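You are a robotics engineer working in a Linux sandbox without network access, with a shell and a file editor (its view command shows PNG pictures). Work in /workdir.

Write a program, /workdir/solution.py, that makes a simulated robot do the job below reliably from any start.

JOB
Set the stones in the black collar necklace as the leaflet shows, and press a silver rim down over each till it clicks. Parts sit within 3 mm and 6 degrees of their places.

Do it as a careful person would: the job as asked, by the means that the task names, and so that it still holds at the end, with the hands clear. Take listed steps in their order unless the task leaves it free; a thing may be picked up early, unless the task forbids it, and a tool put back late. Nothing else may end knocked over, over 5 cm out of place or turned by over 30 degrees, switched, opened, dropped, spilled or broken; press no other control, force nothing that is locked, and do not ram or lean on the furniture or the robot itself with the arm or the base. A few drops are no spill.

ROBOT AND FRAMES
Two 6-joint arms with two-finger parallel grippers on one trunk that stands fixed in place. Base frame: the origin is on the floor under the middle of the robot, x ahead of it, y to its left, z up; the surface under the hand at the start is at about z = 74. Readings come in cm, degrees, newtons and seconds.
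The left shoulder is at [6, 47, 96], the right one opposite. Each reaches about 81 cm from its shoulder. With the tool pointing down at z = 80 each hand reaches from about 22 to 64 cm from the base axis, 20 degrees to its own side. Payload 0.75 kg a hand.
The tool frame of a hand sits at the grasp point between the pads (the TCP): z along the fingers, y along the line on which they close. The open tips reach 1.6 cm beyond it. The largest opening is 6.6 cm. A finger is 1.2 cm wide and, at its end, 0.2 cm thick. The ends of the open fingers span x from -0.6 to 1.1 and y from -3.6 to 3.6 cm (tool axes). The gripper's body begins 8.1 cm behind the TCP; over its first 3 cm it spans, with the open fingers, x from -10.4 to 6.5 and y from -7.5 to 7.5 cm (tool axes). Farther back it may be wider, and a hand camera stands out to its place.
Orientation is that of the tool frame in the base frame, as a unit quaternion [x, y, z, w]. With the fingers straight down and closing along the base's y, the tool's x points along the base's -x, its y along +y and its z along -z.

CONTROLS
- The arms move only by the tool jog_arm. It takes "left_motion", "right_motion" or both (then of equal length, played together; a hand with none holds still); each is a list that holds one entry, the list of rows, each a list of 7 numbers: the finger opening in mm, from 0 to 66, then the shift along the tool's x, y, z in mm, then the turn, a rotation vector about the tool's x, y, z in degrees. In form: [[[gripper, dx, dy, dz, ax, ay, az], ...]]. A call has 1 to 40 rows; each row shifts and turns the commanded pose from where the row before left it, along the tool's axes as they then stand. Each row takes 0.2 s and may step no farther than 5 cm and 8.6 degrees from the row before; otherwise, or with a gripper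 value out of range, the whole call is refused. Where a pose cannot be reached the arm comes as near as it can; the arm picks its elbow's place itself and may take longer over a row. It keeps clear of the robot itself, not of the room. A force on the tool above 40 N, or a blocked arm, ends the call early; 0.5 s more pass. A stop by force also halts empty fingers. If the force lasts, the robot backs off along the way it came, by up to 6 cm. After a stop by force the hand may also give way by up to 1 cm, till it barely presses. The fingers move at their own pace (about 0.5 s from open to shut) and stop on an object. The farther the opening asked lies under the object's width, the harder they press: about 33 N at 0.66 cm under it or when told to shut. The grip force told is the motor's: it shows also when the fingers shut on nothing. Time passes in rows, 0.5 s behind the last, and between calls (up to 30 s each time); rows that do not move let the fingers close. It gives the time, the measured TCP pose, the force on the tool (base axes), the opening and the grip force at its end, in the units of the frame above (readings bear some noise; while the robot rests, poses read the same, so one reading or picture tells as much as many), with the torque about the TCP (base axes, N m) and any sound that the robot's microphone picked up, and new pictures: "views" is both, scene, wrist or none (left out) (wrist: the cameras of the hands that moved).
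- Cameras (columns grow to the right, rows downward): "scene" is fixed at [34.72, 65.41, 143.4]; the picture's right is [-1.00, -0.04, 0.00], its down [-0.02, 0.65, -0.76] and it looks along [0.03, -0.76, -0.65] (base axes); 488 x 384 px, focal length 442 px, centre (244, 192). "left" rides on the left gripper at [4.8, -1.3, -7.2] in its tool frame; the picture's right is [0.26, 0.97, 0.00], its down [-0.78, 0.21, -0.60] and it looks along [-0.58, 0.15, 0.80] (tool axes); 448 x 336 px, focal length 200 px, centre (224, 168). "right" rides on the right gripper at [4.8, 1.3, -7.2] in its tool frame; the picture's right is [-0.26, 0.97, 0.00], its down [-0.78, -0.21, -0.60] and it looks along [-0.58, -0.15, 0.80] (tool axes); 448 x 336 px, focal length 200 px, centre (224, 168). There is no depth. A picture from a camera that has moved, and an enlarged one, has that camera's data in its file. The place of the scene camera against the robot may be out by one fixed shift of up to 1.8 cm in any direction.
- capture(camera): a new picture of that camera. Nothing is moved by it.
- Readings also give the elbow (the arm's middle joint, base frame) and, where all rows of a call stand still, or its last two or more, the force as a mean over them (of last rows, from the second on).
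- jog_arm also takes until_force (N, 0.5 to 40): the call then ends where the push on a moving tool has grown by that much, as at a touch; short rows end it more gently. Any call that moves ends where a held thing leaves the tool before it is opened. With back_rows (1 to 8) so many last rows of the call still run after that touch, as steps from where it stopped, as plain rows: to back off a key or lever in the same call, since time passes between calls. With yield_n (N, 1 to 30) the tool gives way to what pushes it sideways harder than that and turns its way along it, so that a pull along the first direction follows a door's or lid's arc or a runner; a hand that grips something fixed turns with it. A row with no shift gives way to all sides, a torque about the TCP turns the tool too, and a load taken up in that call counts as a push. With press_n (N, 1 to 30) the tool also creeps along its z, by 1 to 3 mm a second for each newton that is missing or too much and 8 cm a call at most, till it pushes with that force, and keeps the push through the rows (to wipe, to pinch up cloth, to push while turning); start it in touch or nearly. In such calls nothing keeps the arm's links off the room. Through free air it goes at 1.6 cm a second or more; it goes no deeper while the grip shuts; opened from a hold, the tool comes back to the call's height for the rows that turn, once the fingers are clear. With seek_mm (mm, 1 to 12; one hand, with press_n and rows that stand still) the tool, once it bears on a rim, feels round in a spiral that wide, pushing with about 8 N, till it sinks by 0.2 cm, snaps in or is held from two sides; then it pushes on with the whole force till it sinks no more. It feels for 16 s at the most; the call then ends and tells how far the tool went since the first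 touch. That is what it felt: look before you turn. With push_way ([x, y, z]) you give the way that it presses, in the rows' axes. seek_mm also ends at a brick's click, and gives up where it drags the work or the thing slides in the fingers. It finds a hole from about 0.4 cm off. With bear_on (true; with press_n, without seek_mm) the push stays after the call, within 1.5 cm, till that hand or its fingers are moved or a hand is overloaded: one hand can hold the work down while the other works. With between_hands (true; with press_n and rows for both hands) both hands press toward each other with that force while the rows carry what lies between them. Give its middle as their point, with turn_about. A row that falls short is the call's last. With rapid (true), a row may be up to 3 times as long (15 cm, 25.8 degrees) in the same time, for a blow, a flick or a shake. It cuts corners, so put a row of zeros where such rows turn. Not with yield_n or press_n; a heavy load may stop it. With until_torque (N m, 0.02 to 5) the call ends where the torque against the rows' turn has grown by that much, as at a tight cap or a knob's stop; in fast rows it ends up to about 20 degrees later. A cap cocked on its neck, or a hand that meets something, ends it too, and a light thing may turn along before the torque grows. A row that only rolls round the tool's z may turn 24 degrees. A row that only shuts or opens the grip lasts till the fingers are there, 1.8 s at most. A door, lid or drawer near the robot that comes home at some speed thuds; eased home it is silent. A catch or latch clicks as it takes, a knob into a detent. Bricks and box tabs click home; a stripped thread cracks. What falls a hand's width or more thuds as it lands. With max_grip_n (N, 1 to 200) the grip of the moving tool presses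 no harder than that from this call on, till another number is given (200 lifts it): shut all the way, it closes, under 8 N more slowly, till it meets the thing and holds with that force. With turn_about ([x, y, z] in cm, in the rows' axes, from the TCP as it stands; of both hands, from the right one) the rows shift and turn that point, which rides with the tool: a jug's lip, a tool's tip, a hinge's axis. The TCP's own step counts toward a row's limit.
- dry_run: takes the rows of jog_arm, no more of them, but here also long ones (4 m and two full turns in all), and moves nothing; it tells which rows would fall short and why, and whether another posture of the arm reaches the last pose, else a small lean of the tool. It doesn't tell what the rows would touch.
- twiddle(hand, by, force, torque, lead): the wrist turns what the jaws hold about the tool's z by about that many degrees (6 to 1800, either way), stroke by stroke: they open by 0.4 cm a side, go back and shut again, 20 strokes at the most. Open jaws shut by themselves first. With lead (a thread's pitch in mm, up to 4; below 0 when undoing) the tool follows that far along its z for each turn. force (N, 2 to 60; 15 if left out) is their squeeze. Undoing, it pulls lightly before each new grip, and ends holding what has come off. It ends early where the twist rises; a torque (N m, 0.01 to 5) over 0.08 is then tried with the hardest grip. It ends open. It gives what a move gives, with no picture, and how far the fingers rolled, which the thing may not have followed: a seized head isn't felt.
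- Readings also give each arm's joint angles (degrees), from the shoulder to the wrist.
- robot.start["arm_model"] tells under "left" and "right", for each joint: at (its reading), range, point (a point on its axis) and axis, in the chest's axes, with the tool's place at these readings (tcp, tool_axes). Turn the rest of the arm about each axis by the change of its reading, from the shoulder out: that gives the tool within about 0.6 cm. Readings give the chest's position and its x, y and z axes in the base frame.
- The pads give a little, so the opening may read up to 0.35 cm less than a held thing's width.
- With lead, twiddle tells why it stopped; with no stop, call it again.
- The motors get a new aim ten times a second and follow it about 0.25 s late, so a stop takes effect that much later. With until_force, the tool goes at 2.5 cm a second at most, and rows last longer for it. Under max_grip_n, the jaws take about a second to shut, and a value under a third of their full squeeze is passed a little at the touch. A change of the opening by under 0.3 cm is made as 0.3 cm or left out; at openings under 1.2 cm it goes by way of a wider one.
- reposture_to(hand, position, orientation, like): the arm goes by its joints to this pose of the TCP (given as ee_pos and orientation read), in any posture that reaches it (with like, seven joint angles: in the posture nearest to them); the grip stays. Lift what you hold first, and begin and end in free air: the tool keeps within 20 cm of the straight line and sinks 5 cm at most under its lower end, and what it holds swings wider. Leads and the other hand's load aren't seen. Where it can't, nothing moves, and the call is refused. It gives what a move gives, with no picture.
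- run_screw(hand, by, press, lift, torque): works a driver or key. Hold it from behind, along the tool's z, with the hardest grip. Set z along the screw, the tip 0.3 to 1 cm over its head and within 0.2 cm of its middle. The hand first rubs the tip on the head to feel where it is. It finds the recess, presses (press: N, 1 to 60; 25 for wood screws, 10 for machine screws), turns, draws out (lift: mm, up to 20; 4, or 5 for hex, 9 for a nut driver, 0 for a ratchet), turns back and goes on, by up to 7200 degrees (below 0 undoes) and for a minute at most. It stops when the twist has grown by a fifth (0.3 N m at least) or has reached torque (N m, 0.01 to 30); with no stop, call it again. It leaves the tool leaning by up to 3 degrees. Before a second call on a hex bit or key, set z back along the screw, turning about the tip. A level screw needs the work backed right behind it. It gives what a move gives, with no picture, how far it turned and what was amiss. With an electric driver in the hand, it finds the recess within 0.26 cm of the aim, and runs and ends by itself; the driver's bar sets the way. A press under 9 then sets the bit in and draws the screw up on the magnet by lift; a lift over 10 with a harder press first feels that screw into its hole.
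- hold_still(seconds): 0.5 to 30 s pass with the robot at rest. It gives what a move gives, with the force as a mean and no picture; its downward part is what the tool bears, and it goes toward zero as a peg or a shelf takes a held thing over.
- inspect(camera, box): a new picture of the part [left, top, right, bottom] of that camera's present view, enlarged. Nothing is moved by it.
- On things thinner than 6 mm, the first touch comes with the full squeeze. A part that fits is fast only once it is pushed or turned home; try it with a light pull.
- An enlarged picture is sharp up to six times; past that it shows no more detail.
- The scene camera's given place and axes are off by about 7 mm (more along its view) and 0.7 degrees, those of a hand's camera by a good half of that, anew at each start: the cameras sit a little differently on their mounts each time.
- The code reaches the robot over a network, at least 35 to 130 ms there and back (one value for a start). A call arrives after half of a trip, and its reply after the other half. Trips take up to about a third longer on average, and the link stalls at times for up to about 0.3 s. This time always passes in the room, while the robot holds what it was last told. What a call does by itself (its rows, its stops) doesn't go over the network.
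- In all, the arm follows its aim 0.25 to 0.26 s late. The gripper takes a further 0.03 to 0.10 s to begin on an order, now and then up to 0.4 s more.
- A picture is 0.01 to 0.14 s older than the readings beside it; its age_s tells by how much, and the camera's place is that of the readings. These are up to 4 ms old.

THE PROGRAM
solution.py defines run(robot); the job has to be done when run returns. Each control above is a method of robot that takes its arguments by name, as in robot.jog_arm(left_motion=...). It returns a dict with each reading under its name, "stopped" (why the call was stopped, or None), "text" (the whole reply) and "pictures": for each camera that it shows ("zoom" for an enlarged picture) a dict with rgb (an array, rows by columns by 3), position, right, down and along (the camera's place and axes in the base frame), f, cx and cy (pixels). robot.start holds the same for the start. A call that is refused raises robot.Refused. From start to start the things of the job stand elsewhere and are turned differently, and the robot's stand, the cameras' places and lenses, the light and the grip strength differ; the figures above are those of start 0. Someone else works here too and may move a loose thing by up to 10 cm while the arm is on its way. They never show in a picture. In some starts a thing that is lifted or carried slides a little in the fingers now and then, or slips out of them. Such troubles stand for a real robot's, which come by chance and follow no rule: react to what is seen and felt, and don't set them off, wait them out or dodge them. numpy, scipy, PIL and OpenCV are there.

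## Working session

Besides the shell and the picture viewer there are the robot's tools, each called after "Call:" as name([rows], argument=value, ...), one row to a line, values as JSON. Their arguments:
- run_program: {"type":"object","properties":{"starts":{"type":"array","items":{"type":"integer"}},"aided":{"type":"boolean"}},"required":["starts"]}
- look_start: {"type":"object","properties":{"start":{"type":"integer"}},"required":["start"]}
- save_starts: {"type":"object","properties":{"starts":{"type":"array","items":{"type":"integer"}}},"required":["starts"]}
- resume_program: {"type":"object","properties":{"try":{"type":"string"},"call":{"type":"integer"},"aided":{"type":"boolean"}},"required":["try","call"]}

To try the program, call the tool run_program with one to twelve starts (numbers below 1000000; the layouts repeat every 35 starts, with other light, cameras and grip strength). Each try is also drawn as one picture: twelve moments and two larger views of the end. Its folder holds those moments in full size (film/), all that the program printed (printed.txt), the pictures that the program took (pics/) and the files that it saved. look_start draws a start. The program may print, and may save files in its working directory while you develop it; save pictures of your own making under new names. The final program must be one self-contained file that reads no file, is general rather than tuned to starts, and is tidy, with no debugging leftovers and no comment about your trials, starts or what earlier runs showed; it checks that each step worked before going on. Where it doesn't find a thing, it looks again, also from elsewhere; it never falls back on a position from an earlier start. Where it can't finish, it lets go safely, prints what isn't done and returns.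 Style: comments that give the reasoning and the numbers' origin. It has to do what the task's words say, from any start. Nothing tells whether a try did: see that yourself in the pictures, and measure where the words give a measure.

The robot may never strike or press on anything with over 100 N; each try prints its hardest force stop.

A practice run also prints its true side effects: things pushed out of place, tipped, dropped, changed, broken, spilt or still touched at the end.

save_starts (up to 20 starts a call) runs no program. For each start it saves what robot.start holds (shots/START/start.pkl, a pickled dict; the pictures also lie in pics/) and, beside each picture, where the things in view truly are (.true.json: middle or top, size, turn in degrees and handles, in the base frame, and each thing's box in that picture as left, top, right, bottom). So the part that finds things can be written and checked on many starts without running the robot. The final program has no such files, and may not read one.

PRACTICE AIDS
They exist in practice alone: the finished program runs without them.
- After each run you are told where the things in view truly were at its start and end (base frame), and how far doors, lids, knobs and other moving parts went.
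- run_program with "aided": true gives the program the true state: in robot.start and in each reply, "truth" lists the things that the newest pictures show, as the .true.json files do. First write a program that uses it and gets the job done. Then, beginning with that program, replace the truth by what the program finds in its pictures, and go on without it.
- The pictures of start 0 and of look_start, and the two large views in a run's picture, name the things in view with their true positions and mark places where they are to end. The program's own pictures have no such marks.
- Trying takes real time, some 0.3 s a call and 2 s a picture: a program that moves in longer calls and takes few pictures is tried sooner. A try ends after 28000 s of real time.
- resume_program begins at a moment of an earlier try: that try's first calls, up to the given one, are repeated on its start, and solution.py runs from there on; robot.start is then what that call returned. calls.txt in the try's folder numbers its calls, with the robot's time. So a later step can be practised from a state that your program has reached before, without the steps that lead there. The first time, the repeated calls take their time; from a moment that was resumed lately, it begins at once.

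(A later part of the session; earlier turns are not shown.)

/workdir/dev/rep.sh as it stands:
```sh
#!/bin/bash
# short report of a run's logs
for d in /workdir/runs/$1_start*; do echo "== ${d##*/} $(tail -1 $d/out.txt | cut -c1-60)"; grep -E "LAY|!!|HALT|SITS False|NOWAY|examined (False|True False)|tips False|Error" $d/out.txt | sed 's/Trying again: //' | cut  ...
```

Call:
run_program(starts=[154,160,164,165,166,167,168,169,170,171,172,173])

```text
start 154: the program ran to its end; ended at 1050 s after 753 calls; force stops 0; side effects: none; picture: runs/056_start154/film.png
truly, at the start (base frame, cm): large purple stone middle [44.9, 29.4, 74.7], turned -132.0 degrees; medium teal stone middle [40.3, 24.6, 75.7], turned 155.0 degrees; medium teal stone middle [30.7, 19.7, 74.6], turned 117.0 degrees; small red stone middle [39.7, 33.5, 74.6], turned -149.0 degrees; small red stone middle [27.7, 4.2, 74.6], turned -134.0 degrees; tiny blue stone middle [59.2, 17.9, 75.6], turned 3.0 degrees; tiny blue stone middle [25.6, 13.7, 74.5], turned -43.0 degrees; large silver rim middle [35.6, -14.1, 75.1], turned -89.0 degrees; medium silver rim middle [37.5, -1.9, 75.5], turned -65.0 degrees; medium silver rim middle [45.0, -25.9, 75.5], turned 165.0 degrees; small silver rim middle [47.3, -15.6, 75.5], turned 88.0 degrees; small silver rim middle [59.0, -23.1, 75.5], turned -39.0 degrees; tiny silver rim middle [38.3, -7.1, 75.5], turned 70.0 degrees; tiny silver rim middle [42.6, -32.6, 74.4], turned -160.0 degrees; medium yellow stone middle [41.0, 18.8, 75.7], turned -90.0 degrees; small green stone middle [54.0, 24.1, 75.7], turned -90.0 degrees
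truly, at the end (base frame, cm): large purple stone middle [44.2, 0.2, 76.2], turned 55.0 degrees; medium teal stone middle [45.0, -3.5, 76.1], turned -60.0 degrees; medium teal stone middle [45.0, 3.7, 76.1], turned 19.0 degrees; small red stone middle [47.2, 6.3, 76.1], turned -76.0 degrees; small red stone middle [47.1, -6.1, 76.1], turned 136.0 degrees; tiny blue stone middle [49.9, 7.6, 76.0], turned -7.0 degrees; tiny blue stone middle [49.8, -7.5, 76.0], turned -84.0 degrees; large silver rim middle [44.2, 0.1, 75.9], turned 102.0 degrees; medium silver rim middle [45.1, 3.7, 75.9], turned -58.0 degrees; medium silver rim middle [45.0, -3.5, 75.9], turned -11.0 degrees; small silver rim middle [47.2, 6.3, 75.9], turned 166.0 degrees; small silver rim middle [47.1, -6.1, 75.9], turned 111.0 degrees; tiny silver rim middle [50.0, 7.7, 75.9], turned 144.0 degrees; tiny silver rim middle [49.8, -7.5, 75.9], turned 57.0 degrees; black collar necklace middle [50.3, 0.1, 75.5], turned -91.0 degrees; collar stone board middle [48.5, 0.0, 74.8], turned -90.0 degrees

start 160: the program ran to its end; ended at 1179 s after 841 calls; force stops 0; side effects: none; picture: runs/056_start160/film.png
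truly, at the start (base frame, cm): large purple stone middle [54.9, 12.0, 75.8], turned -143.0 degrees; medium teal stone middle [39.6, 1.8, 75.7], turned -75.0 degrees; medium teal stone middle [34.1, 10.1, 74.6], turned -172.0 degrees; small red stone middle [48.7, 16.1, 75.7], turned 109.0 degrees; small red stone middle [40.1, 25.2, 74.6], turned 78.0 degrees; tiny blue stone middle [33.9, 6.3, 74.5], turned -173.0 degrees; tiny blue stone middle [30.2, 12.6, 74.5], turned -142.0 degrees; large silver rim middle [47.5, -18.5, 75.5], turned -90.0 degrees; medium silver rim middle [30.6, -9.5, 74.4], turned -168.0 degrees; medium silver rim middle [37.6, -15.7, 75.5], turned -43.0 degrees; small silver rim middle [53.9, -33.5, 75.3], turned 73.0 degrees; small silver rim middle [45.4, -25.1, 75.5], turned -20.0 degrees; tiny silver rim middle [54.6, -25.0, 75.5], turned 12.0 degrees; tiny silver rim middle [59.3, -17.8, 75.5], turned 179.0 degrees; medium yellow stone middle [41.0, 13.8, 75.7], turned -90.0 degrees; black collar necklace middle [50.2, -5.0, 75.5], turned -90.0 degrees
truly, at the end (base frame, cm): large purple stone middle [44.2, -4.6, 76.2], turned -99.0 degrees; medium teal stone middle [45.2, -1.1, 76.1], turned -25.0 degrees; medium teal stone middle [44.9, -8.2, 76.1], turned 149.0 degrees; small red stone middle [46.9, -11.0, 76.1], turned 24.0 degrees; small red stone middle [47.5, 1.4, 76.1], turned -112.0 degrees; tiny blue stone middle [49.6, -12.5, 76.0], turned 110.0 degrees; tiny blue stone middle [50.2, 2.7, 76.1], turned 43.0 degrees; large silver rim middle [44.2, -4.6, 75.9], turned 66.0 degrees; medium silver rim middle [45.2, -1.1, 75.9], turned -9.0 degrees; medium silver rim middle [44.9, -8.2, 75.9], turned -97.0 degrees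; small silver rim middle [46.9, -10.9, 75.9], turned -68.0 degrees; small silver rim middle [47.5, 1.4, 75.9], turned -119.0 degrees; tiny silver rim middle [49.6, -12.5, 75.9], turned 82.0 degrees; tiny silver rim middle [50.3, 2.7, 75.9], turned -148.0 degrees; black collar necklace middle [50.3, -4.9, 75.5], turned -93.0 degrees; collar stone board middle [48.5, -5.0, 74.8], turned -90.0 degrees

start 164: the program ran to its end; ended at 1044 s after 742 calls; force stops 0; side effects: none; picture: runs/056_start164/film.png
truly, at the start (base frame, cm): large purple stone middle [54.3, 25.4, 75.8], turned -32.0 degrees; medium teal stone middle [28.6, 13.0, 74.6], turned 33.0 degrees; medium teal stone middle [35.7, 6.7, 74.6], turned -71.0 degrees; small red stone middle [64.5, 24.5, 75.7], turned 64.0 degrees; small red stone middle [51.3, 13.9, 75.7], turned 24.0 degrees; tiny blue stone middle [38.7, 19.7, 74.8], turned 90.0 degrees; tiny blue stone middle [34.1, 16.2, 74.5], turned 89.0 degrees; large silver rim middle [40.8, -21.6, 75.2], turned 13.0 degrees; medium silver rim middle [43.6, 9.8, 75.5], turned -134.0 degrees; medium silver rim middle [61.9, -15.7, 75.5], turned 16.0 degrees; small silver rim middle [48.3, -25.2, 75.5], turned 167.0 degrees; small silver rim middle [32.9, -5.8, 74.4], turned -22.0 degrees; tiny silver rim middle [39.0, -7.9, 74.4], turned -89.0 degrees; tiny silver rim middle [38.4, -16.0, 74.4], turned -98.0 degrees; medium yellow stone middle [46.0, 18.8, 75.7], turned -90.0 degrees; small green stone middle [59.0, 24.1, 75.7], turned -90.0 degrees
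truly, at the end (base frame, cm): large purple stone middle [49.2, 0.0, 76.2], turned -129.0 degrees; medium teal stone middle [50.0, 3.6, 76.1], turned -73.0 degrees; medium teal stone middle [50.0, -3.6, 76.1], turned -149.0 degrees; small red stone middle [52.2, 6.2, 76.1], turned 49.0 degrees; small red stone middle [52.1, -6.2, 76.1], turned -68.0 degrees; tiny blue stone middle [54.9, 7.6, 76.0], turned 85.0 degrees; tiny blue stone middle [54.9, -7.6, 76.0], turned 74.0 degrees; large silver rim middle [49.2, 0.0, 75.9], turned -146.0 degrees; medium silver rim middle [50.1, 3.6, 75.9], turned -66.0 degrees; medium silver rim middle [50.1, -3.6, 75.9], turned 94.0 degrees; small silver rim middle [52.2, -6.2, 75.9], turned 92.0 degrees; small silver rim middle [52.2, 6.2, 75.9], turned 2.0 degrees; tiny silver rim middle [54.9, 7.6, 75.9], turned -67.0 degrees; tiny silver rim middle [54.9, -7.6, 75.9], turned 102.0 degrees; black collar necklace middle [55.3, 0.0, 75.5], turned -90.0 degrees; collar stone board middle [53.5, 0.0, 74.8], turned -90.0 degrees

start 165: the program ran to its end; ended at 1063 s after 756 calls; force stops 0; side effects: none; picture: runs/056_start165/film.png
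truly, at the start (base frame, cm): large purple stone middle [41.9, 4.9, 75.8], turned 103.0 degrees; medium teal stone middle [60.1, 13.9, 75.7], turned -14.0 degrees; medium teal stone middle [26.8, 8.1, 74.6], turned 8.0 degrees; small red stone middle [62.8, 22.0, 75.7], turned 22.0 degrees; small red stone middle [47.0, 31.8, 74.6], turned 48.0 degrees; tiny blue stone middle [60.3, 6.7, 75.6], turned 153.0 degrees; tiny blue stone middle [54.8, 12.3, 75.6], turned 159.0 degrees; large silver rim middle [60.9, -24.6, 75.5], turned -55.0 degrees; medium silver rim middle [41.0, -39.2, 74.4], turned -54.0 degrees; medium silver rim middle [40.9, -2.5, 75.2], turned 22.0 degrees; small silver rim middle [48.5, -30.9, 75.5], turned -47.0 degrees; small silver rim middle [44.8, -21.6, 75.5], turned 28.0 degrees; tiny silver rim middle [48.7, -39.3, 74.4], turned -8.0 degrees; tiny silver rim middle [57.5, -32.3, 75.5], turned 152.0 degrees; medium yellow stone middle [46.0, 13.8, 75.7], turned -90.0 degrees; black collar necklace middle [55.2, -5.0, 75.5], turned -90.0 degrees
truly, at the end (base frame, cm): large purple stone middle [49.2, -4.6, 76.2], turned 34.0 degrees; medium teal stone middle [50.2, -1.1, 76.1], turned 21.0 degrees; medium teal stone middle [49.9, -8.3, 76.1], turned -77.0 degrees; small red stone middle [51.9, -11.0, 76.1], turned 104.0 degrees; small red stone middle [52.4, 1.4, 76.1], turned -149.0 degrees; tiny blue stone middle [54.6, -12.5, 76.0], turned -110.0 degrees; tiny blue stone middle [55.2, 2.7, 76.0], turned 97.0 degrees; large silver rim middle [49.2, -4.7, 75.9], turned -38.0 degrees; medium silver rim middle [49.9, -8.3, 75.9], turned -130.0 degrees; medium silver rim middle [50.2, -1.1, 75.9], turned -99.0 degrees; small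 silver rim middle [51.9, -11.0, 75.9], turned -123.0 degrees; small silver rim middle [52.4, 1.4, 75.9], turned -105.0 degrees; tiny silver rim middle [54.6, -12.5, 75.9], turned -158.0 degrees; tiny silver rim middle [55.2, 2.7, 75.9], turned 93.0 degrees; black collar necklace middle [55.3, -4.9, 75.5], turned -92.0 degrees; collar stone board middle [53.5, -5.0, 74.8], turned -90.0 degrees

start 166: the program ran to its end; ended at 1059 s after 754 calls; force stops 0; side effects: none; picture: runs/056_start166/film.png
truly, at the start (base frame, cm): large purple stone middle [39.9, 20.3, 74.7], turned -156.0 degrees; medium teal stone middle [49.8, 32.7, 74.6], turned 8.0 degrees; medium teal stone middle [27.8, 17.2, 74.6], turned 155.0 degrees; small red stone middle [40.2, -1.4, 74.6], turned 18.0 degrees; small red stone middle [63.3, 12.5, 75.7], turned 37.0 degrees; tiny blue stone middle [49.0, -18.1, 75.6], turned 164.0 degrees; tiny blue stone middle [57.9, 32.3, 74.5], turned -64.0 degrees; large silver rim middle [33.8, -19.2, 74.4], turned -14.0 degrees; medium silver rim middle [42.3, -17.8, 75.5], turned 33.0 degrees; medium silver rim middle [33.8, 9.2, 74.4], turned -38.0 degrees; small silver rim middle [56.3, -17.9, 75.5], turned -72.0 degrees; small silver rim middle [42.9, 3.3, 75.5], turned 169.0 degrees; tiny silver rim middle [58.0, -24.2, 75.5], turned -176.0 degrees; tiny silver rim middle [36.7, -7.4, 74.4], turned 51.0 degrees; black collar necklace middle [55.2, 0.0, 75.5], turned -90.0 degrees; collar stone board middle [53.5, 0.0, 74.8], turned -90.0 degrees
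truly, at the end (base frame, cm): large purple stone middle [49.2, 0.2, 76.2], turned -1.0 degrees; medium teal stone middle [50.2, 3.8, 76.1], turned 133.0 degrees; medium teal stone middle [50.0, -3.4, 76.1], turned 27.0 degrees; small red stone middle [52.0, -6.1, 76.1], turned 40.0 degrees; small red stone middle [52.3, 6.3, 76.1], turned 19.0 degrees; tiny blue stone middle [54.8, -7.6, 76.0], turned 54.0 degrees; tiny blue stone middle [55.1, 7.6, 76.0], turned -142.0 degrees; large silver rim middle [49.2, 0.2, 75.9], turned 106.0 degrees; medium silver rim middle [50.0, -3.4, 75.9], turned -159.0 degrees; medium silver rim middle [50.1, 3.7, 75.9], turned 156.0 degrees; small silver rim middle [52.0, -6.1, 75.9], turned -3.0 degrees; small silver rim middle [52.3, 6.3, 75.9], turned 110.0 degrees; tiny silver rim middle [54.7, -7.6, 75.9], turned -165.0 degrees; tiny silver rim middle [55.1, 7.6, 75.9], turned 135.0 degrees; black collar necklace middle [55.3, 0.0, 75.5], turned -91.0 degrees; collar stone board middle [53.5, 0.0, 74.8], turned -90.0 degrees

start 167: the program ran to its end; ended at 1003 s after 754 calls; force stops 0; side effects: none; picture: runs/056_start167/film.png
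truly, at the start (base frame, cm): large purple stone middle [37.0, 12.4, 75.8], turned -146.0 degrees; medium teal stone middle [55.9, 19.3, 75.7], turned 117.0 degrees; medium teal stone middle [50.2, 26.2, 75.7], turned 20.0 degrees; small red stone middle [49.8, 34.3, 74.6], turned -1.0 degrees; small red stone middle [45.2, 32.4, 74.6], turned 164.0 degrees; tiny blue stone middle [29.2, 18.5, 74.5], turned -65.0 degrees; tiny blue stone middle [31.4, 13.0, 74.5], turned -79.0 degrees; large silver rim middle [35.1, -12.9, 75.0], turned 98.0 degrees; medium silver rim middle [31.6, -6.2, 74.4], turned 45.0 degrees; medium silver rim middle [30.3, 4.3, 74.4], turned -66.0 degrees; small silver rim middle [44.6, -36.6, 74.4], turned -128.0 degrees; small silver rim middle [58.3, -20.0, 75.5], turned 4.0 degrees; tiny silver rim middle [35.8, -21.7, 75.1], turned -129.0 degrees; tiny silver rim middle [36.7, -27.7, 75.1], turned -117.0 degrees; medium yellow stone middle [41.0, 18.8, 75.7], turned -90.0 degrees; black collar necklace middle [50.2, 0.0, 75.5], turned -90.0 degrees
truly, at the end (base frame, cm): large purple stone middle [44.2, 0.5, 76.2], turned 103.0 degrees; medium teal stone middle [44.9, -3.1, 76.1], turned 142.0 degrees; medium teal stone middle [45.2, 4.0, 76.1], turned 41.0 degrees; small red stone middle [47.5, 6.5, 76.1], turned -151.0 degrees; small red stone middle [46.9, -5.8, 76.1], turned -96.0 degrees; tiny blue stone middle [50.3, 7.8, 76.0], turned 100.0 degrees; tiny blue stone middle [49.6, -7.4, 76.0], turned -83.0 degrees; large silver rim middle [44.2, 0.5, 75.9], turned -50.0 degrees; medium silver rim middle [44.9, -3.1, 75.9], turned 61.0 degrees; medium silver rim middle [45.2, 4.0, 75.9], turned -126.0 degrees; small silver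 rim middle [46.9, -5.8, 75.9], turned 104.0 degrees; small silver rim middle [47.5, 6.5, 75.9], turned -33.0 degrees; tiny silver rim middle [50.3, 7.8, 75.9], turned 84.0 degrees; tiny silver rim middle [49.6, -7.4, 75.9], turned 97.0 degrees; medium yellow stone middle [41.0, 18.9, 75.7], turned -90.0 degrees; black collar necklace middle [50.3, 0.2, 75.5], turned -93.0 degrees

start 168: the program ran to its end; ended at 1182 s after 823 calls; force stops 0; side effects: none; picture: runs/056_start168/film.png
truly, at the start (base frame, cm): large purple stone middle [42.1, 6.9, 75.8], turned -70.0 degrees; medium teal stone middle [42.1, 39.0, 74.6], turned 113.0 degrees; medium teal stone middle [43.2, 12.0, 75.7], turned 119.0 degrees; small red stone middle [42.4, 30.0, 75.7], turned -11.0 degrees; small red stone middle [52.0, 17.2, 75.7], turned 123.0 degrees; tiny blue stone middle [42.7, 20.3, 75.6], turned 169.0 degrees; tiny blue stone middle [44.8, 16.0, 75.6], turned -6.0 degrees; large silver rim middle [62.7, -27.0, 74.4], turned -22.0 degrees; medium silver rim middle [40.8, -13.8, 75.2], turned 130.0 degrees; medium silver rim middle [57.3, -19.1, 75.5], turned -112.0 degrees; small silver rim middle [58.2, -14.1, 75.5], turned -117.0 degrees; small silver rim middle [64.1, -15.9, 75.5], turned -135.0 degrees; tiny silver rim middle [40.8, -1.3, 75.1], turned 5.0 degrees; tiny silver rim middle [30.4, -21.1, 74.4], turned 75.0 degrees; medium yellow stone middle [46.0, 23.8, 75.7], turned -90.0 degrees; small green stone middle [59.0, 29.1, 75.7], turned -90.0 degrees
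truly, at the end (base frame, cm): large purple stone middle [49.2, 5.0, 76.2], turned -36.0 degrees; medium teal stone middle [50.0, 8.6, 76.1], turned -169.0 degrees; medium teal stone middle [50.0, 1.5, 76.1], turned -17.0 degrees; small red stone middle [52.2, 11.2, 76.1], turned 141.0 degrees; small red stone middle [52.2, -1.1, 76.1], turned 174.0 degrees; tiny blue stone middle [54.9, 12.6, 76.0], turned 14.0 degrees; tiny blue stone middle [54.8, -2.6, 76.0], turned 79.0 degrees; large silver rim middle [49.2, 5.0, 75.9], turned 53.0 degrees; medium silver rim middle [50.0, 8.6, 75.9], turned -142.0 degrees; medium silver rim middle [50.0, 1.4, 75.9], turned -94.0 degrees; small silver rim middle [52.1, 11.2, 75.9], turned -149.0 degrees; small silver rim middle [52.1, -1.2, 75.9], turned -53.0 degrees; tiny silver rim middle [54.9, 12.6, 75.9], turned -170.0 degrees; tiny silver rim middle [54.9, -2.6, 75.9], turned -161.0 degrees; black collar necklace middle [55.2, 5.0, 75.5], turned -90.0 degrees; collar stone board middle [53.5, 5.0, 74.8], turned -90.0 degrees

start 169: the program ran to its end; ended at 987 s after 723 calls; force stops 0; side effects: none; picture: runs/056_start169/film.png
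truly, at the start (base frame, cm): large purple stone middle [53.8, 33.8, 74.7], turned -169.0 degrees; medium teal stone middle [58.0, -17.5, 75.7], turned -163.0 degrees; medium teal stone middle [32.6, -6.9, 74.6], turned -151.0 degrees; small red stone middle [68.4, 27.8, 74.6], turned -94.0 degrees; small red stone middle [65.1, -12.2, 75.7], turned 103.0 degrees; tiny blue stone middle [28.0, 15.1, 74.5], turned 125.0 degrees; tiny blue stone middle [60.7, 20.1, 75.6], turned -30.0 degrees; large silver rim middle [63.3, -22.9, 75.5], turned 170.0 degrees; medium silver rim middle [53.5, -23.6, 75.5], turned -125.0 degrees; medium silver rim middle [43.7, -8.7, 75.5], turned 161.0 degrees; small silver rim middle [40.8, -1.2, 75.1], turned -16.0 degrees; small silver rim middle [61.9, -32.7, 74.4], turned -47.0 degrees; tiny silver rim middle [32.4, -13.4, 74.4], turned -40.0 degrees; tiny silver rim middle [46.9, -18.1, 75.5], turned 91.0 degrees; black collar necklace middle [55.2, 0.0, 75.5], turned -90.0 degrees; collar stone board middle [53.5, 0.0, 74.8], turned -90.0 degrees
truly, at the end (base frame, cm): large purple stone middle [49.1, 0.3, 76.2], turned 17.0 degrees; medium teal stone middle [49.9, -3.3, 76.1], turned -151.0 degrees; medium teal stone middle [50.2, 3.9, 76.1], turned -131.0 degrees; small red stone middle [52.4, 6.4, 76.1], turned -110.0 degrees; small red stone middle [51.8, -6.0, 76.1], turned 66.0 degrees; tiny blue stone middle [54.5, -7.5, 76.0], turned 99.0 degrees; tiny blue stone middle [55.2, 7.7, 76.0], turned -39.0 degrees; large silver rim middle [49.2, 0.3, 75.9], turned -170.0 degrees; medium silver rim middle [49.9, -3.3, 75.9], turned 16.0 degrees; medium silver rim middle [50.2, 3.9, 75.9], turned -95.0 degrees; small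 silver rim middle [52.4, 6.4, 75.9], turned 87.0 degrees; small silver rim middle [51.9, -6.0, 75.9], turned -22.0 degrees; tiny silver rim middle [55.2, 7.7, 75.9], turned 43.0 degrees; tiny silver rim middle [54.5, -7.5, 75.9], turned -51.0 degrees; black collar necklace middle [55.2, 0.1, 75.5], turned -93.0 degrees; collar stone board middle [53.5, 0.0, 74.8], turned -90.0 degrees

start 170: the program ran to its end; ended at 1176 s after 822 calls; force stops 0; side effects: none; picture: runs/056_start170/film.png
truly, at the start (base frame, cm): large purple stone middle [52.5, 35.6, 74.7], turned -118.0 degrees; medium teal stone middle [60.3, 20.8, 75.7], turned -84.0 degrees; medium teal stone middle [43.3, 13.4, 74.6], turned 174.0 degrees; small red stone middle [60.1, 31.1, 75.7], turned -124.0 degrees; small red stone middle [68.6, 24.9, 75.7], turned 20.0 degrees; tiny blue stone middle [35.1, 13.6, 74.5], turned -143.0 degrees; tiny blue stone middle [44.0, 19.3, 74.5], turned -79.0 degrees; large silver rim middle [63.7, -13.6, 75.5], turned -71.0 degrees; medium silver rim middle [48.3, -19.7, 75.5], turned -111.0 degrees; medium silver rim middle [45.9, -14.7, 75.2], turned -101.0 degrees; small silver rim middle [46.0, -5.5, 75.2], turned -150.0 degrees; small silver rim middle [51.7, 18.6, 75.5], turned -162.0 degrees; tiny silver rim middle [42.6, 0.6, 74.4], turned -18.0 degrees; tiny silver rim middle [60.5, -32.7, 74.4], turned -13.0 degrees; medium yellow stone middle [51.0, 23.8, 75.7], turned -90.0 degrees; black collar necklace middle [60.2, 5.0, 75.5], turned -90.0 degrees
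truly, at the end (base frame, cm): large purple stone middle [54.2, 5.3, 76.2], turned -39.0 degrees; medium teal stone middle [55.1, 8.8, 76.1], turned -103.0 degrees; medium teal stone middle [54.9, 1.6, 76.1], turned 98.0 degrees; small red stone middle [57.4, 11.3, 76.1], turned -87.0 degrees; small red stone middle [57.0, -1.0, 76.1], turned -21.0 degrees; tiny blue stone middle [59.6, -2.5, 76.0], turned -174.0 degrees; tiny blue stone middle [60.2, 12.6, 76.0], turned 77.0 degrees; large silver rim middle [54.2, 5.2, 75.9], turned -31.0 degrees; medium silver rim middle [54.9, 1.6, 75.9], turned 10.0 degrees; medium silver rim middle [55.1, 8.8, 75.9], turned -29.0 degrees; small silver rim middle [57.0, -1.1, 75.9], turned 20.0 degrees; small silver rim middle [57.3, 11.3, 75.9], turned 145.0 degrees; tiny silver rim middle [60.1, 12.6, 75.9], turned -5.0 degrees; tiny silver rim middle [59.7, -2.5, 75.9], turned 10.0 degrees; medium yellow stone middle [51.0, 23.8, 75.7], turned -90.0 degrees; black collar necklace middle [60.2, 5.0, 75.5], turned -92.0 degrees

start 171: the program ran to its end; ended at 1081 s after 750 calls; force stops 0; side effects: none; picture: runs/056_start171/film.png
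truly, at the start (base frame, cm): large purple stone middle [47.1, 23.4, 75.8], turned -27.0 degrees; medium teal stone middle [27.1, 13.9, 74.6], turned 131.0 degrees; medium teal stone middle [28.7, 25.8, 74.6], turned -121.0 degrees; small red stone middle [35.8, -2.4, 75.1], turned -107.0 degrees; small red stone middle [27.7, -8.8, 74.6], turned 96.0 degrees; tiny blue stone middle [59.1, -12.2, 75.6], turned -165.0 degrees; tiny blue stone middle [44.4, 35.4, 74.5], turned -38.0 degrees; large silver rim middle [27.8, -27.7, 74.4], turned -153.0 degrees; medium silver rim middle [51.1, -38.6, 74.4], turned 147.0 degrees; medium silver rim middle [58.9, 13.5, 75.5], turned 161.0 degrees; small silver rim middle [30.7, -13.3, 74.4], turned 73.0 degrees; small silver rim middle [50.2, -31.7, 74.4], turned 17.0 degrees; tiny silver rim middle [43.3, -30.4, 74.4], turned 47.0 degrees; tiny silver rim middle [37.3, -17.9, 75.5], turned -114.0 degrees; small green stone middle [54.0, 24.1, 75.7], turned -90.0 degrees; medium yellow stone middle [41.0, 18.8, 75.7], turned -90.0 degrees
truly, at the end (base frame, cm): large purple stone middle [44.2, 0.0, 76.2], turned -155.0 degrees; medium teal stone middle [45.0, -3.6, 76.1], turned -3.0 degrees; medium teal stone middle [45.0, 3.5, 76.1], turned 114.0 degrees; small red stone middle [47.1, 6.2, 76.1], turned 85.0 degrees; small red stone middle [47.2, -6.2, 76.1], turned -157.0 degrees; tiny blue stone middle [49.9, -7.6, 76.0], turned -101.0 degrees; tiny blue stone middle [49.8, 7.6, 76.0], turned 174.0 degrees; large silver rim middle [44.2, 0.0, 75.9], turned 28.0 degrees; medium silver rim middle [45.0, -3.6, 75.9], turned -23.0 degrees; medium silver rim middle [45.0, 3.6, 75.9], turned 92.0 degrees; small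 silver rim middle [47.2, 6.2, 75.9], turned -150.0 degrees; small silver rim middle [47.2, -6.2, 75.9], turned 15.0 degrees; tiny silver rim middle [49.9, 7.6, 75.9], turned 2.0 degrees; tiny silver rim middle [49.9, -7.6, 75.9], turned 5.0 degrees; black collar necklace middle [50.3, 0.0, 75.5], turned -90.0 degrees; collar stone board middle [48.5, 0.0, 74.8], turned -90.0 degrees

start 172: the program ran to its end; ended at 998 s after 739 calls; force stops 0; side effects: none; picture: runs/056_start172/film.png
truly, at the start (base frame, cm): large purple stone middle [38.7, 3.0, 75.8], turned 20.0 degrees; medium teal stone middle [29.2, -26.8, 74.6], turned 121.0 degrees; medium teal stone middle [58.6, 12.4, 75.7], turned 57.0 degrees; small red stone middle [47.4, 22.4, 74.6], turned -29.0 degrees; small red stone middle [34.9, 18.9, 74.6], turned -4.0 degrees; tiny blue stone middle [27.6, -19.6, 74.5], turned -140.0 degrees; tiny blue stone middle [40.3, 14.9, 75.6], turned 123.0 degrees; large silver rim middle [36.6, -32.6, 75.5], turned 177.0 degrees; medium silver rim middle [54.6, -29.9, 75.5], turned 141.0 degrees; medium silver rim middle [54.6, -34.9, 75.5], turned -179.0 degrees; small silver rim middle [43.4, -29.2, 75.5], turned 147.0 degrees; small silver rim middle [59.2, -22.3, 75.5], turned 137.0 degrees; tiny silver rim middle [48.7, -45.4, 74.4], turned -106.0 degrees; tiny silver rim middle [37.5, -15.3, 75.5], turned -71.0 degrees; black collar necklace middle [50.2, -10.0, 75.5], turned -90.0 degrees; collar stone board middle [48.5, -10.0, 74.8], turned -90.0 degrees
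truly, at the end (base frame, cm): large purple stone middle [44.2, -10.0, 76.2], turned 72.0 degrees; medium teal stone middle [45.0, -13.6, 76.1], turned -127.0 degrees; medium teal stone middle [45.0, -6.4, 76.1], turned 28.0 degrees; small red stone middle [47.1, -3.8, 76.1], turned -166.0 degrees; small red stone middle [47.1, -16.2, 76.1], turned 145.0 degrees; tiny blue stone middle [49.9, -17.6, 76.0], turned -20.0 degrees; tiny blue stone middle [49.8, -2.4, 76.0], turned -65.0 degrees; large silver rim middle [44.2, -10.0, 75.9], turned 67.0 degrees; medium silver rim middle [45.0, -6.4, 75.9], turned -54.0 degrees; medium silver rim middle [45.0, -13.6, 75.9], turned 54.0 degrees; small silver rim middle [47.2, -16.2, 75.9], turned -170.0 degrees; small silver rim middle [47.1, -3.8, 75.9], turned 160.0 degrees; tiny silver rim middle [49.9, -17.6, 75.9], turned -62.0 degrees; tiny silver rim middle [49.9, -2.4, 75.9], turned 32.0 degrees; black collar necklace middle [50.2, -10.0, 75.5], turned -90.0 degrees; collar stone board middle [48.5, -10.0, 74.8], turned -90.0 degrees

start 173: the program ran to its end; ended at 1119 s after 821 calls; force stops 0; side effects: none; picture: runs/056_start173/film.png
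truly, at the start (base frame, cm): large purple stone middle [45.0, 17.8, 75.8], turned -180.0 degrees; medium teal stone middle [54.2, 17.5, 75.7], turned -100.0 degrees; medium teal stone middle [34.0, 10.6, 74.6], turned -87.0 degrees; small red stone middle [50.3, 38.3, 74.6], turned -82.0 degrees; small red stone middle [36.9, 2.0, 75.7], turned -113.0 degrees; tiny blue stone middle [58.6, 18.5, 75.6], turned 33.0 degrees; tiny blue stone middle [46.8, 35.3, 74.5], turned -82.0 degrees; large silver rim middle [56.1, -20.9, 75.5], turned -159.0 degrees; medium silver rim middle [30.5, -4.7, 74.4], turned 139.0 degrees; medium silver rim middle [39.3, -20.8, 75.5], turned 178.0 degrees; small silver rim middle [42.9, -12.8, 75.5], turned 169.0 degrees; small silver rim middle [31.9, 16.6, 74.4], turned 61.0 degrees; tiny silver rim middle [54.0, -30.2, 74.4], turned 167.0 degrees; tiny silver rim middle [28.2, -11.5, 74.4], turned 87.0 degrees; medium yellow stone middle [41.0, 23.8, 75.7], turned -90.0 degrees; black collar necklace middle [50.2, 5.0, 75.5], turned -90.0 degrees
truly, at the end (base frame, cm): large purple stone middle [44.2, 5.1, 76.2], turned 22.0 degrees; medium teal stone middle [45.1, 8.7, 76.1], turned -170.0 degrees; medium teal stone middle [45.0, 1.5, 76.1], turned 25.0 degrees; small red stone middle [47.3, 11.2, 76.1], turned 142.0 degrees; small red stone middle [47.0, -1.1, 76.1], turned 179.0 degrees; tiny blue stone middle [49.8, -2.5, 76.0], turned 2.0 degrees; tiny blue stone middle [50.0, 12.7, 76.0], turned 164.0 degrees; large silver rim middle [44.2, 5.1, 75.9], turned -143.0 degrees; medium silver rim middle [45.1, 8.7, 75.9], turned 107.0 degrees; medium silver rim middle [45.0, 1.5, 75.9], turned 3.0 degrees; small silver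 rim middle [47.1, -1.1, 75.9], turned 99.0 degrees; small silver rim middle [47.3, 11.3, 75.9], turned -140.0 degrees; tiny silver rim middle [49.8, -2.6, 75.9], turned -88.0 degrees; tiny silver rim middle [50.0, 12.6, 75.9], turned 176.0 degrees; black collar necklace middle [50.3, 5.0, 75.5], turned -91.0 degrees; collar stone board middle [48.5, 5.0, 74.8], turned -90.0 degrees
```

```bash
cd /workdir/dev; ./rep.sh 056 150; python3 land.py 056; python3 land.py 049 050; for d in ../runs/056_start*; do cat $d/printed.txt; done
```

```text
== 056_start154 1050 END
 160 !! the medium teal stone isn't where it was.
 165 examined False False medium teal stone [40.1 25.2 75.4] T0 
 490 !! OFF FACE 0.29 #109 clicked False
 493 !! OFF FACE 0.27 #110 clicked False
 497   press tips False landed [0.17 0.2  0.24] 3:z-0.00,xy0.02,F4/9 (0.68) y0.29 (0.66) y0.27 
 497 !! the large rim didn't click.
 924 !! OFF FACE 0.21 #234 clicked False
 927 !! OFF FACE 0.24 #235 clicked False
 930   press tips False landed [0.15 0.14 0.2 ] 3:z0.01,xy0.00,F7/7 (0.55) y0.21 (0.54) y0.24 
 930 !! the tiny rim didn't click.
== 056_start160 1179 END
 243   LAY [ 42.   -20.    75.94] tilt 93 lean -51 cost 31.2
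 265 examined True False medium teal stone [ 41.9 -19.6  75.9] T89 
 291   LAY [ 42.   -20.    75.33] tilt 0 lean -54 cost 16.2
 451   LAY [44.   32.   74.69] tilt 93 lean -53 cost 30.7
 493   LAY [44.   32.   74.23] tilt 0 lean -52 cost 14.4
 701 !! OFF FACE 0.34 #144 clicked True
 860 !! OFF FACE 0.22 #196 clicked True
 952 examined False False small rim [ 46.  -24.9  75.2] T1 
1099   SITS False tiny rim 
== 056_start164 1044 END
 389   LAY [46.   36.   74.44] tilt 10 lean -51 cost 15.7
== 056_start165 1062 END
 331   LAY [30.    0.   74.41] tilt 0 lean 24 cost 15.5
 388   SITS False small red stone 
 417   LAY [30.    0.   74.41] tilt 0 lean 32 cost 15.4
== 056_start166 1059 END
 266 !! the small red stone isn't where it was.
 273 examined False False small red stone [64.  13.4 75.5] T0 
 720   LAY [34.    6.   74.32] tilt 0 lean 25 cost 14.4
== 056_start167 1003 END
 842   SITS False tiny rim 
 844   SITS False tiny rim 
 844 !! the tiny rim doesn't sit right.
 870 !! PULL TEST False
 992 !! OFF FACE 0.23 #262 clicked True
 993   SITS False tiny rim 
== 056_start168 1181 END
 585   LAY [30.    0.   74.58] tilt -10 lean 29 cost 16.1
 817   LAY [30.    0.   74.32] tilt 0 lean -19 cost 15.2
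 924 !! OFF FACE 0.20 #232 clicked True
== 056_start169  986 END
 184   SITS False large purple stone 
== 056_start170 1176 END
 661   LAY [30.    0.   74.53] tilt 0 lean 20 cost 15.1
 837   LAY [ 38.   -10.    74.53] tilt 0 lean 36 cost 14.5
1060 !! the collar isn't where it was.
1067   LAY [ 56.   -36.    74.53] tilt 0 lean -36 cost 14.4
1160 !! OFF FACE 0.23 #289 clicked True
1162   SITS False tiny rim 
== 056_start171 1080 END
 849   LAY [ 48.   -18.    76.39] tilt 93 lean -49 cost 30.0
 977   LAY [ 42.   -22.    75.88] tilt 10 lean -49 cost 15.9
== 056_start172  998 END
 190 !! the medium teal stone isn't where it was.
 197 examined False False medium teal stone [ 29.4 -26.8  74.5] T0 
 333   LAY [28.    0.   74.36] tilt 0 lean -7 cost 15.2
 694 !! OFF FACE 0.56 #167 clicked True
 923   SITS False tiny rim 
== 056_start173 1119 END
 240   LAY [42.   16.   76.19] tilt 93 lean -54 cost 30.0
 282   LAY [50.   22.   75.58] tilt 0 lean -50 cost 15.0
 491   LAY [42.   16.   75.89] tilt 93 lean -51 cost 29.9
 534   LAY [50.   22.   75.58] tilt 0 lean -53 cost 15.1
large 12 landed xy mean 0.07 p90 0.12 mean vec [0.04 0.04 0.1 ] snap in grip 0 bad 0
medium 24 landed xy mean 0.08 p90 0.12 mean vec [0.06 0.01 0.11] snap in grip 1 bad 0
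small 24 landed xy mean 0.07 p90 0.11 mean vec [0.04 0.03 0.12] snap in grip 0 bad 0
tiny 25 landed xy mean 0.07 p90 0.10 mean vec [ 0.03 -0.    0.1 ] snap in grip 1 bad 1
154 tiny right [-0.01 -0.02  0.79] [ 0.01 -0.03  0.02] False True [ 0.03 -0.07  0.19]
154 tiny left [ 0.05 -0.05  0.74] [-0.06 -0.03 -0.02] False True [0.08 0.03 0.18]
160 tiny right [0.06 0.04 0.86] [-0.02  0.02  0.06] False True [-0.   -0.01  0.18]
160 tiny right [0.02 0.03 0.77] [0.06 0.05 0.13] False True [ 0.03 -0.07  0.2 ]
164 tiny right [0.06 0.01 0.89] [0.03 0.03 0.03] False True [ 0.05 -0.01  0.2 ]
164 tiny left [ 0.01 -0.03  0.85] [ 0.09 -0.05  0.08] True True [0.08 0.01 0.17]
165 tiny right [0.05 0.02 0.82] [-0.06 -0.02  0.11] False True [0.02 0.04 0.22]
165 tiny right [ 0.03 -0.03  0.92] [ 0.06 -0.01  0.06] False True [ 0.03 -0.01  0.2 ]
166 tiny right [0.05 0.06 0.88] [ 0.04 -0.05  0.07] False True [ 0.01 -0.07  0.18]
166 tiny left [-0.02 -0.07  0.74] [0.03 0.03 0.02] False True [-0.   -0.06  0.16]
167 tiny right [-0.01  0.03  0.7 ] [0.08 0.06 0.2 ] False False [-0.01 -0.04  0.2 ]
167 tiny right [ 0.04 -0.07  0.61] [0.08 0.01 0.2 ] False True [0.05 0.01 0.12]
167 tiny right [-0.07 -0.    0.77] [-0.01 -0.08  0.03] False True [0.07 0.05 0.22]
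168 tiny left [0.01 0.03 0.76] [-0.04 -0.06 -0.03] False True [-0.01 -0.01  0.15]
168 tiny right [0.04 0.05 0.9 ] [0.23 0.24 0.46] False True [0.08 0.04 0.18]
169 tiny left [ 0.02 -0.02  0.7 ] [ 0.06 -0.02  0.18] False True [0.05 0.02 0.2 ]
169 tiny right [0.04 0.02 0.84] [-0.05 -0.03  0.06] False True [ 0.   -0.    0.18]
170 tiny left [-0.02 -0.04  0.83] [-0.01 -0.01  0.12] False True [-0.03 -0.04  0.2 ]
170 tiny right [-0.01 -0.07  0.59] [ 0.12 -0.04  0.26] False True [0.03 0.05 0.13]
171 tiny right [ 0.02 -0.02  0.54] [ 0.03 -0.01  0.  ] False True [0.01 0.01 0.2 ]
171 tiny right [0.04 0.02 0.86] [-0.   -0.01  0.1 ] False True [ 0.01 -0.    0.18]
172 tiny right [ 0.07 -0.02  0.7 ] [0.06 0.03 0.22] False True [-0.06  0.01  0.19]
172 tiny right [ 0.07 -0.04  0.85] [ 0.06 -0.04  0.08] False True [ 0.11 -0.09  0.13]
173 tiny right [0.   0.01 0.84] [-0.01 -0.02  0.12] False True [-0.   -0.03  0.19]
173 tiny left [-0.02  0.    0.74] [ 0.04 -0.07  0.02] False True [ 0.05 -0.05  0.2 ]
large 12 landed xy mean 0.10 p90 0.14 mean vec [0.07 0.04 0.15] snap in grip 1 bad 0
medium 25 landed xy mean 0.09 p90 0.16 mean vec [0.07 0.03 0.15] snap in grip 1 bad 1
small 24 landed xy mean 0.10 p90 0.23 mean vec [0.08 0.   0.19] snap in grip 0 bad 0
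tiny 24 landed xy mean 0.08 p90 0.14 mean vec [0.04 0.03 0.15] snap in grip 4 bad 0
140 tiny right [0.01 0.08 0.8 ] [0.09 0.08 0.34] False True [ 0.02 -0.07  0.16]
140 tiny right [-0.04 -0.02  0.77] [0.06 0.16 0.41] False True [0.01 0.05 0.16]
141 medium left [-0.01  0.02  0.55] [ 0.01 -0.08  0.11] False False [-0.08 -0.4   0.28]
141 tiny right [ 0.01 -0.    0.73] [0.03 0.05 0.13] False True [ 0.02 -0.03  0.21]
141 tiny right [-0.02 -0.04  0.61] [0.03 0.04 0.12] False True [0.01 0.04 0.23]
142 tiny left [-0.   -0.07  0.95] [-0.03  0.05  0.02] False True [0.05 0.03 0.17]
142 tiny right [-0.08 -0.06  0.71] [0.14 0.01 0.18] False True [0.02 0.04 0.15]
143 tiny left [0.02 0.02 0.8 ] [ 0.01 -0.05  0.08] False True [-0.04 -0.01  0.21]
143 tiny right [0.05 0.05 0.93] [0.11 0.08 0.11] False True [0.08 0.04 0.16]
144 tiny right [-0.05  0.03  0.82] [0.13 0.06 0.15] True True [ 0.06 -0.02  0.2 ]
144 tiny left [ 0.   -0.04  0.87] [ 0.01 -0.    0.11] False True [ 0.09 -0.    0.17]
145 tiny right [0.01 0.   0.67] [-0.04  0.04  0.04] False True [-0.09  0.04  0.19]
145 tiny left [ 0.04 -0.04  0.92] [-0.02 -0.01  0.05] False True [ 0.03 -0.03  0.21]
146 tiny left [-0.05  0.02  0.63] [ 0.07 -0.05  0.11] False True [ 0.09 -0.04  0.16]
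146 tiny right [-0.03 -0.04  0.64] [ 0.   -0.03  0.06] False True [-0.02 -0.03  0.18]
147 tiny right [0.02 0.05 0.79] [-0.01  0.11  0.32] False True [ 0.08 -0.06  0.19]
147 tiny left [0.02 0.05 0.72] [0.08 0.02 0.11] True True [ 0.05 -0.01  0.11]
148 tiny right [ 0.   -0.05  0.88] [0.03 0.   0.17] False True [0.02 0.04 0.21]
148 tiny right [-0.05  0.03  0.76] [0.08 0.01 0.23] False True [ 0.12 -0.05  0.11]
149 tiny left [-0.02 -0.02  0.86] [ 0.06 -0.03  0.18] False True [0.02 0.   0.2 ]
149 tiny right [-0.05  0.06  0.6 ] [0.07 0.06 0.14] False True [ 0.   -0.    0.21]
150 tiny left [0.   0.07 0.71] [ 0.16 -0.03  0.21] True True [-0.   -0.01  0.16]
150 tiny right [-0.02 -0.01  0.64] [0.03 0.05 0.2 ] True True [ 0.04 -0.01  0.16]
151 tiny right [-0.03  0.    0.79] [-0.02 -0.01  0.12] False True [-0.04  0.    0.23]
151 tiny left [-0.03  0.    0.8 ] [-0.04  0.    0.06] False True [ 0.02 -0.02  0.22]
```

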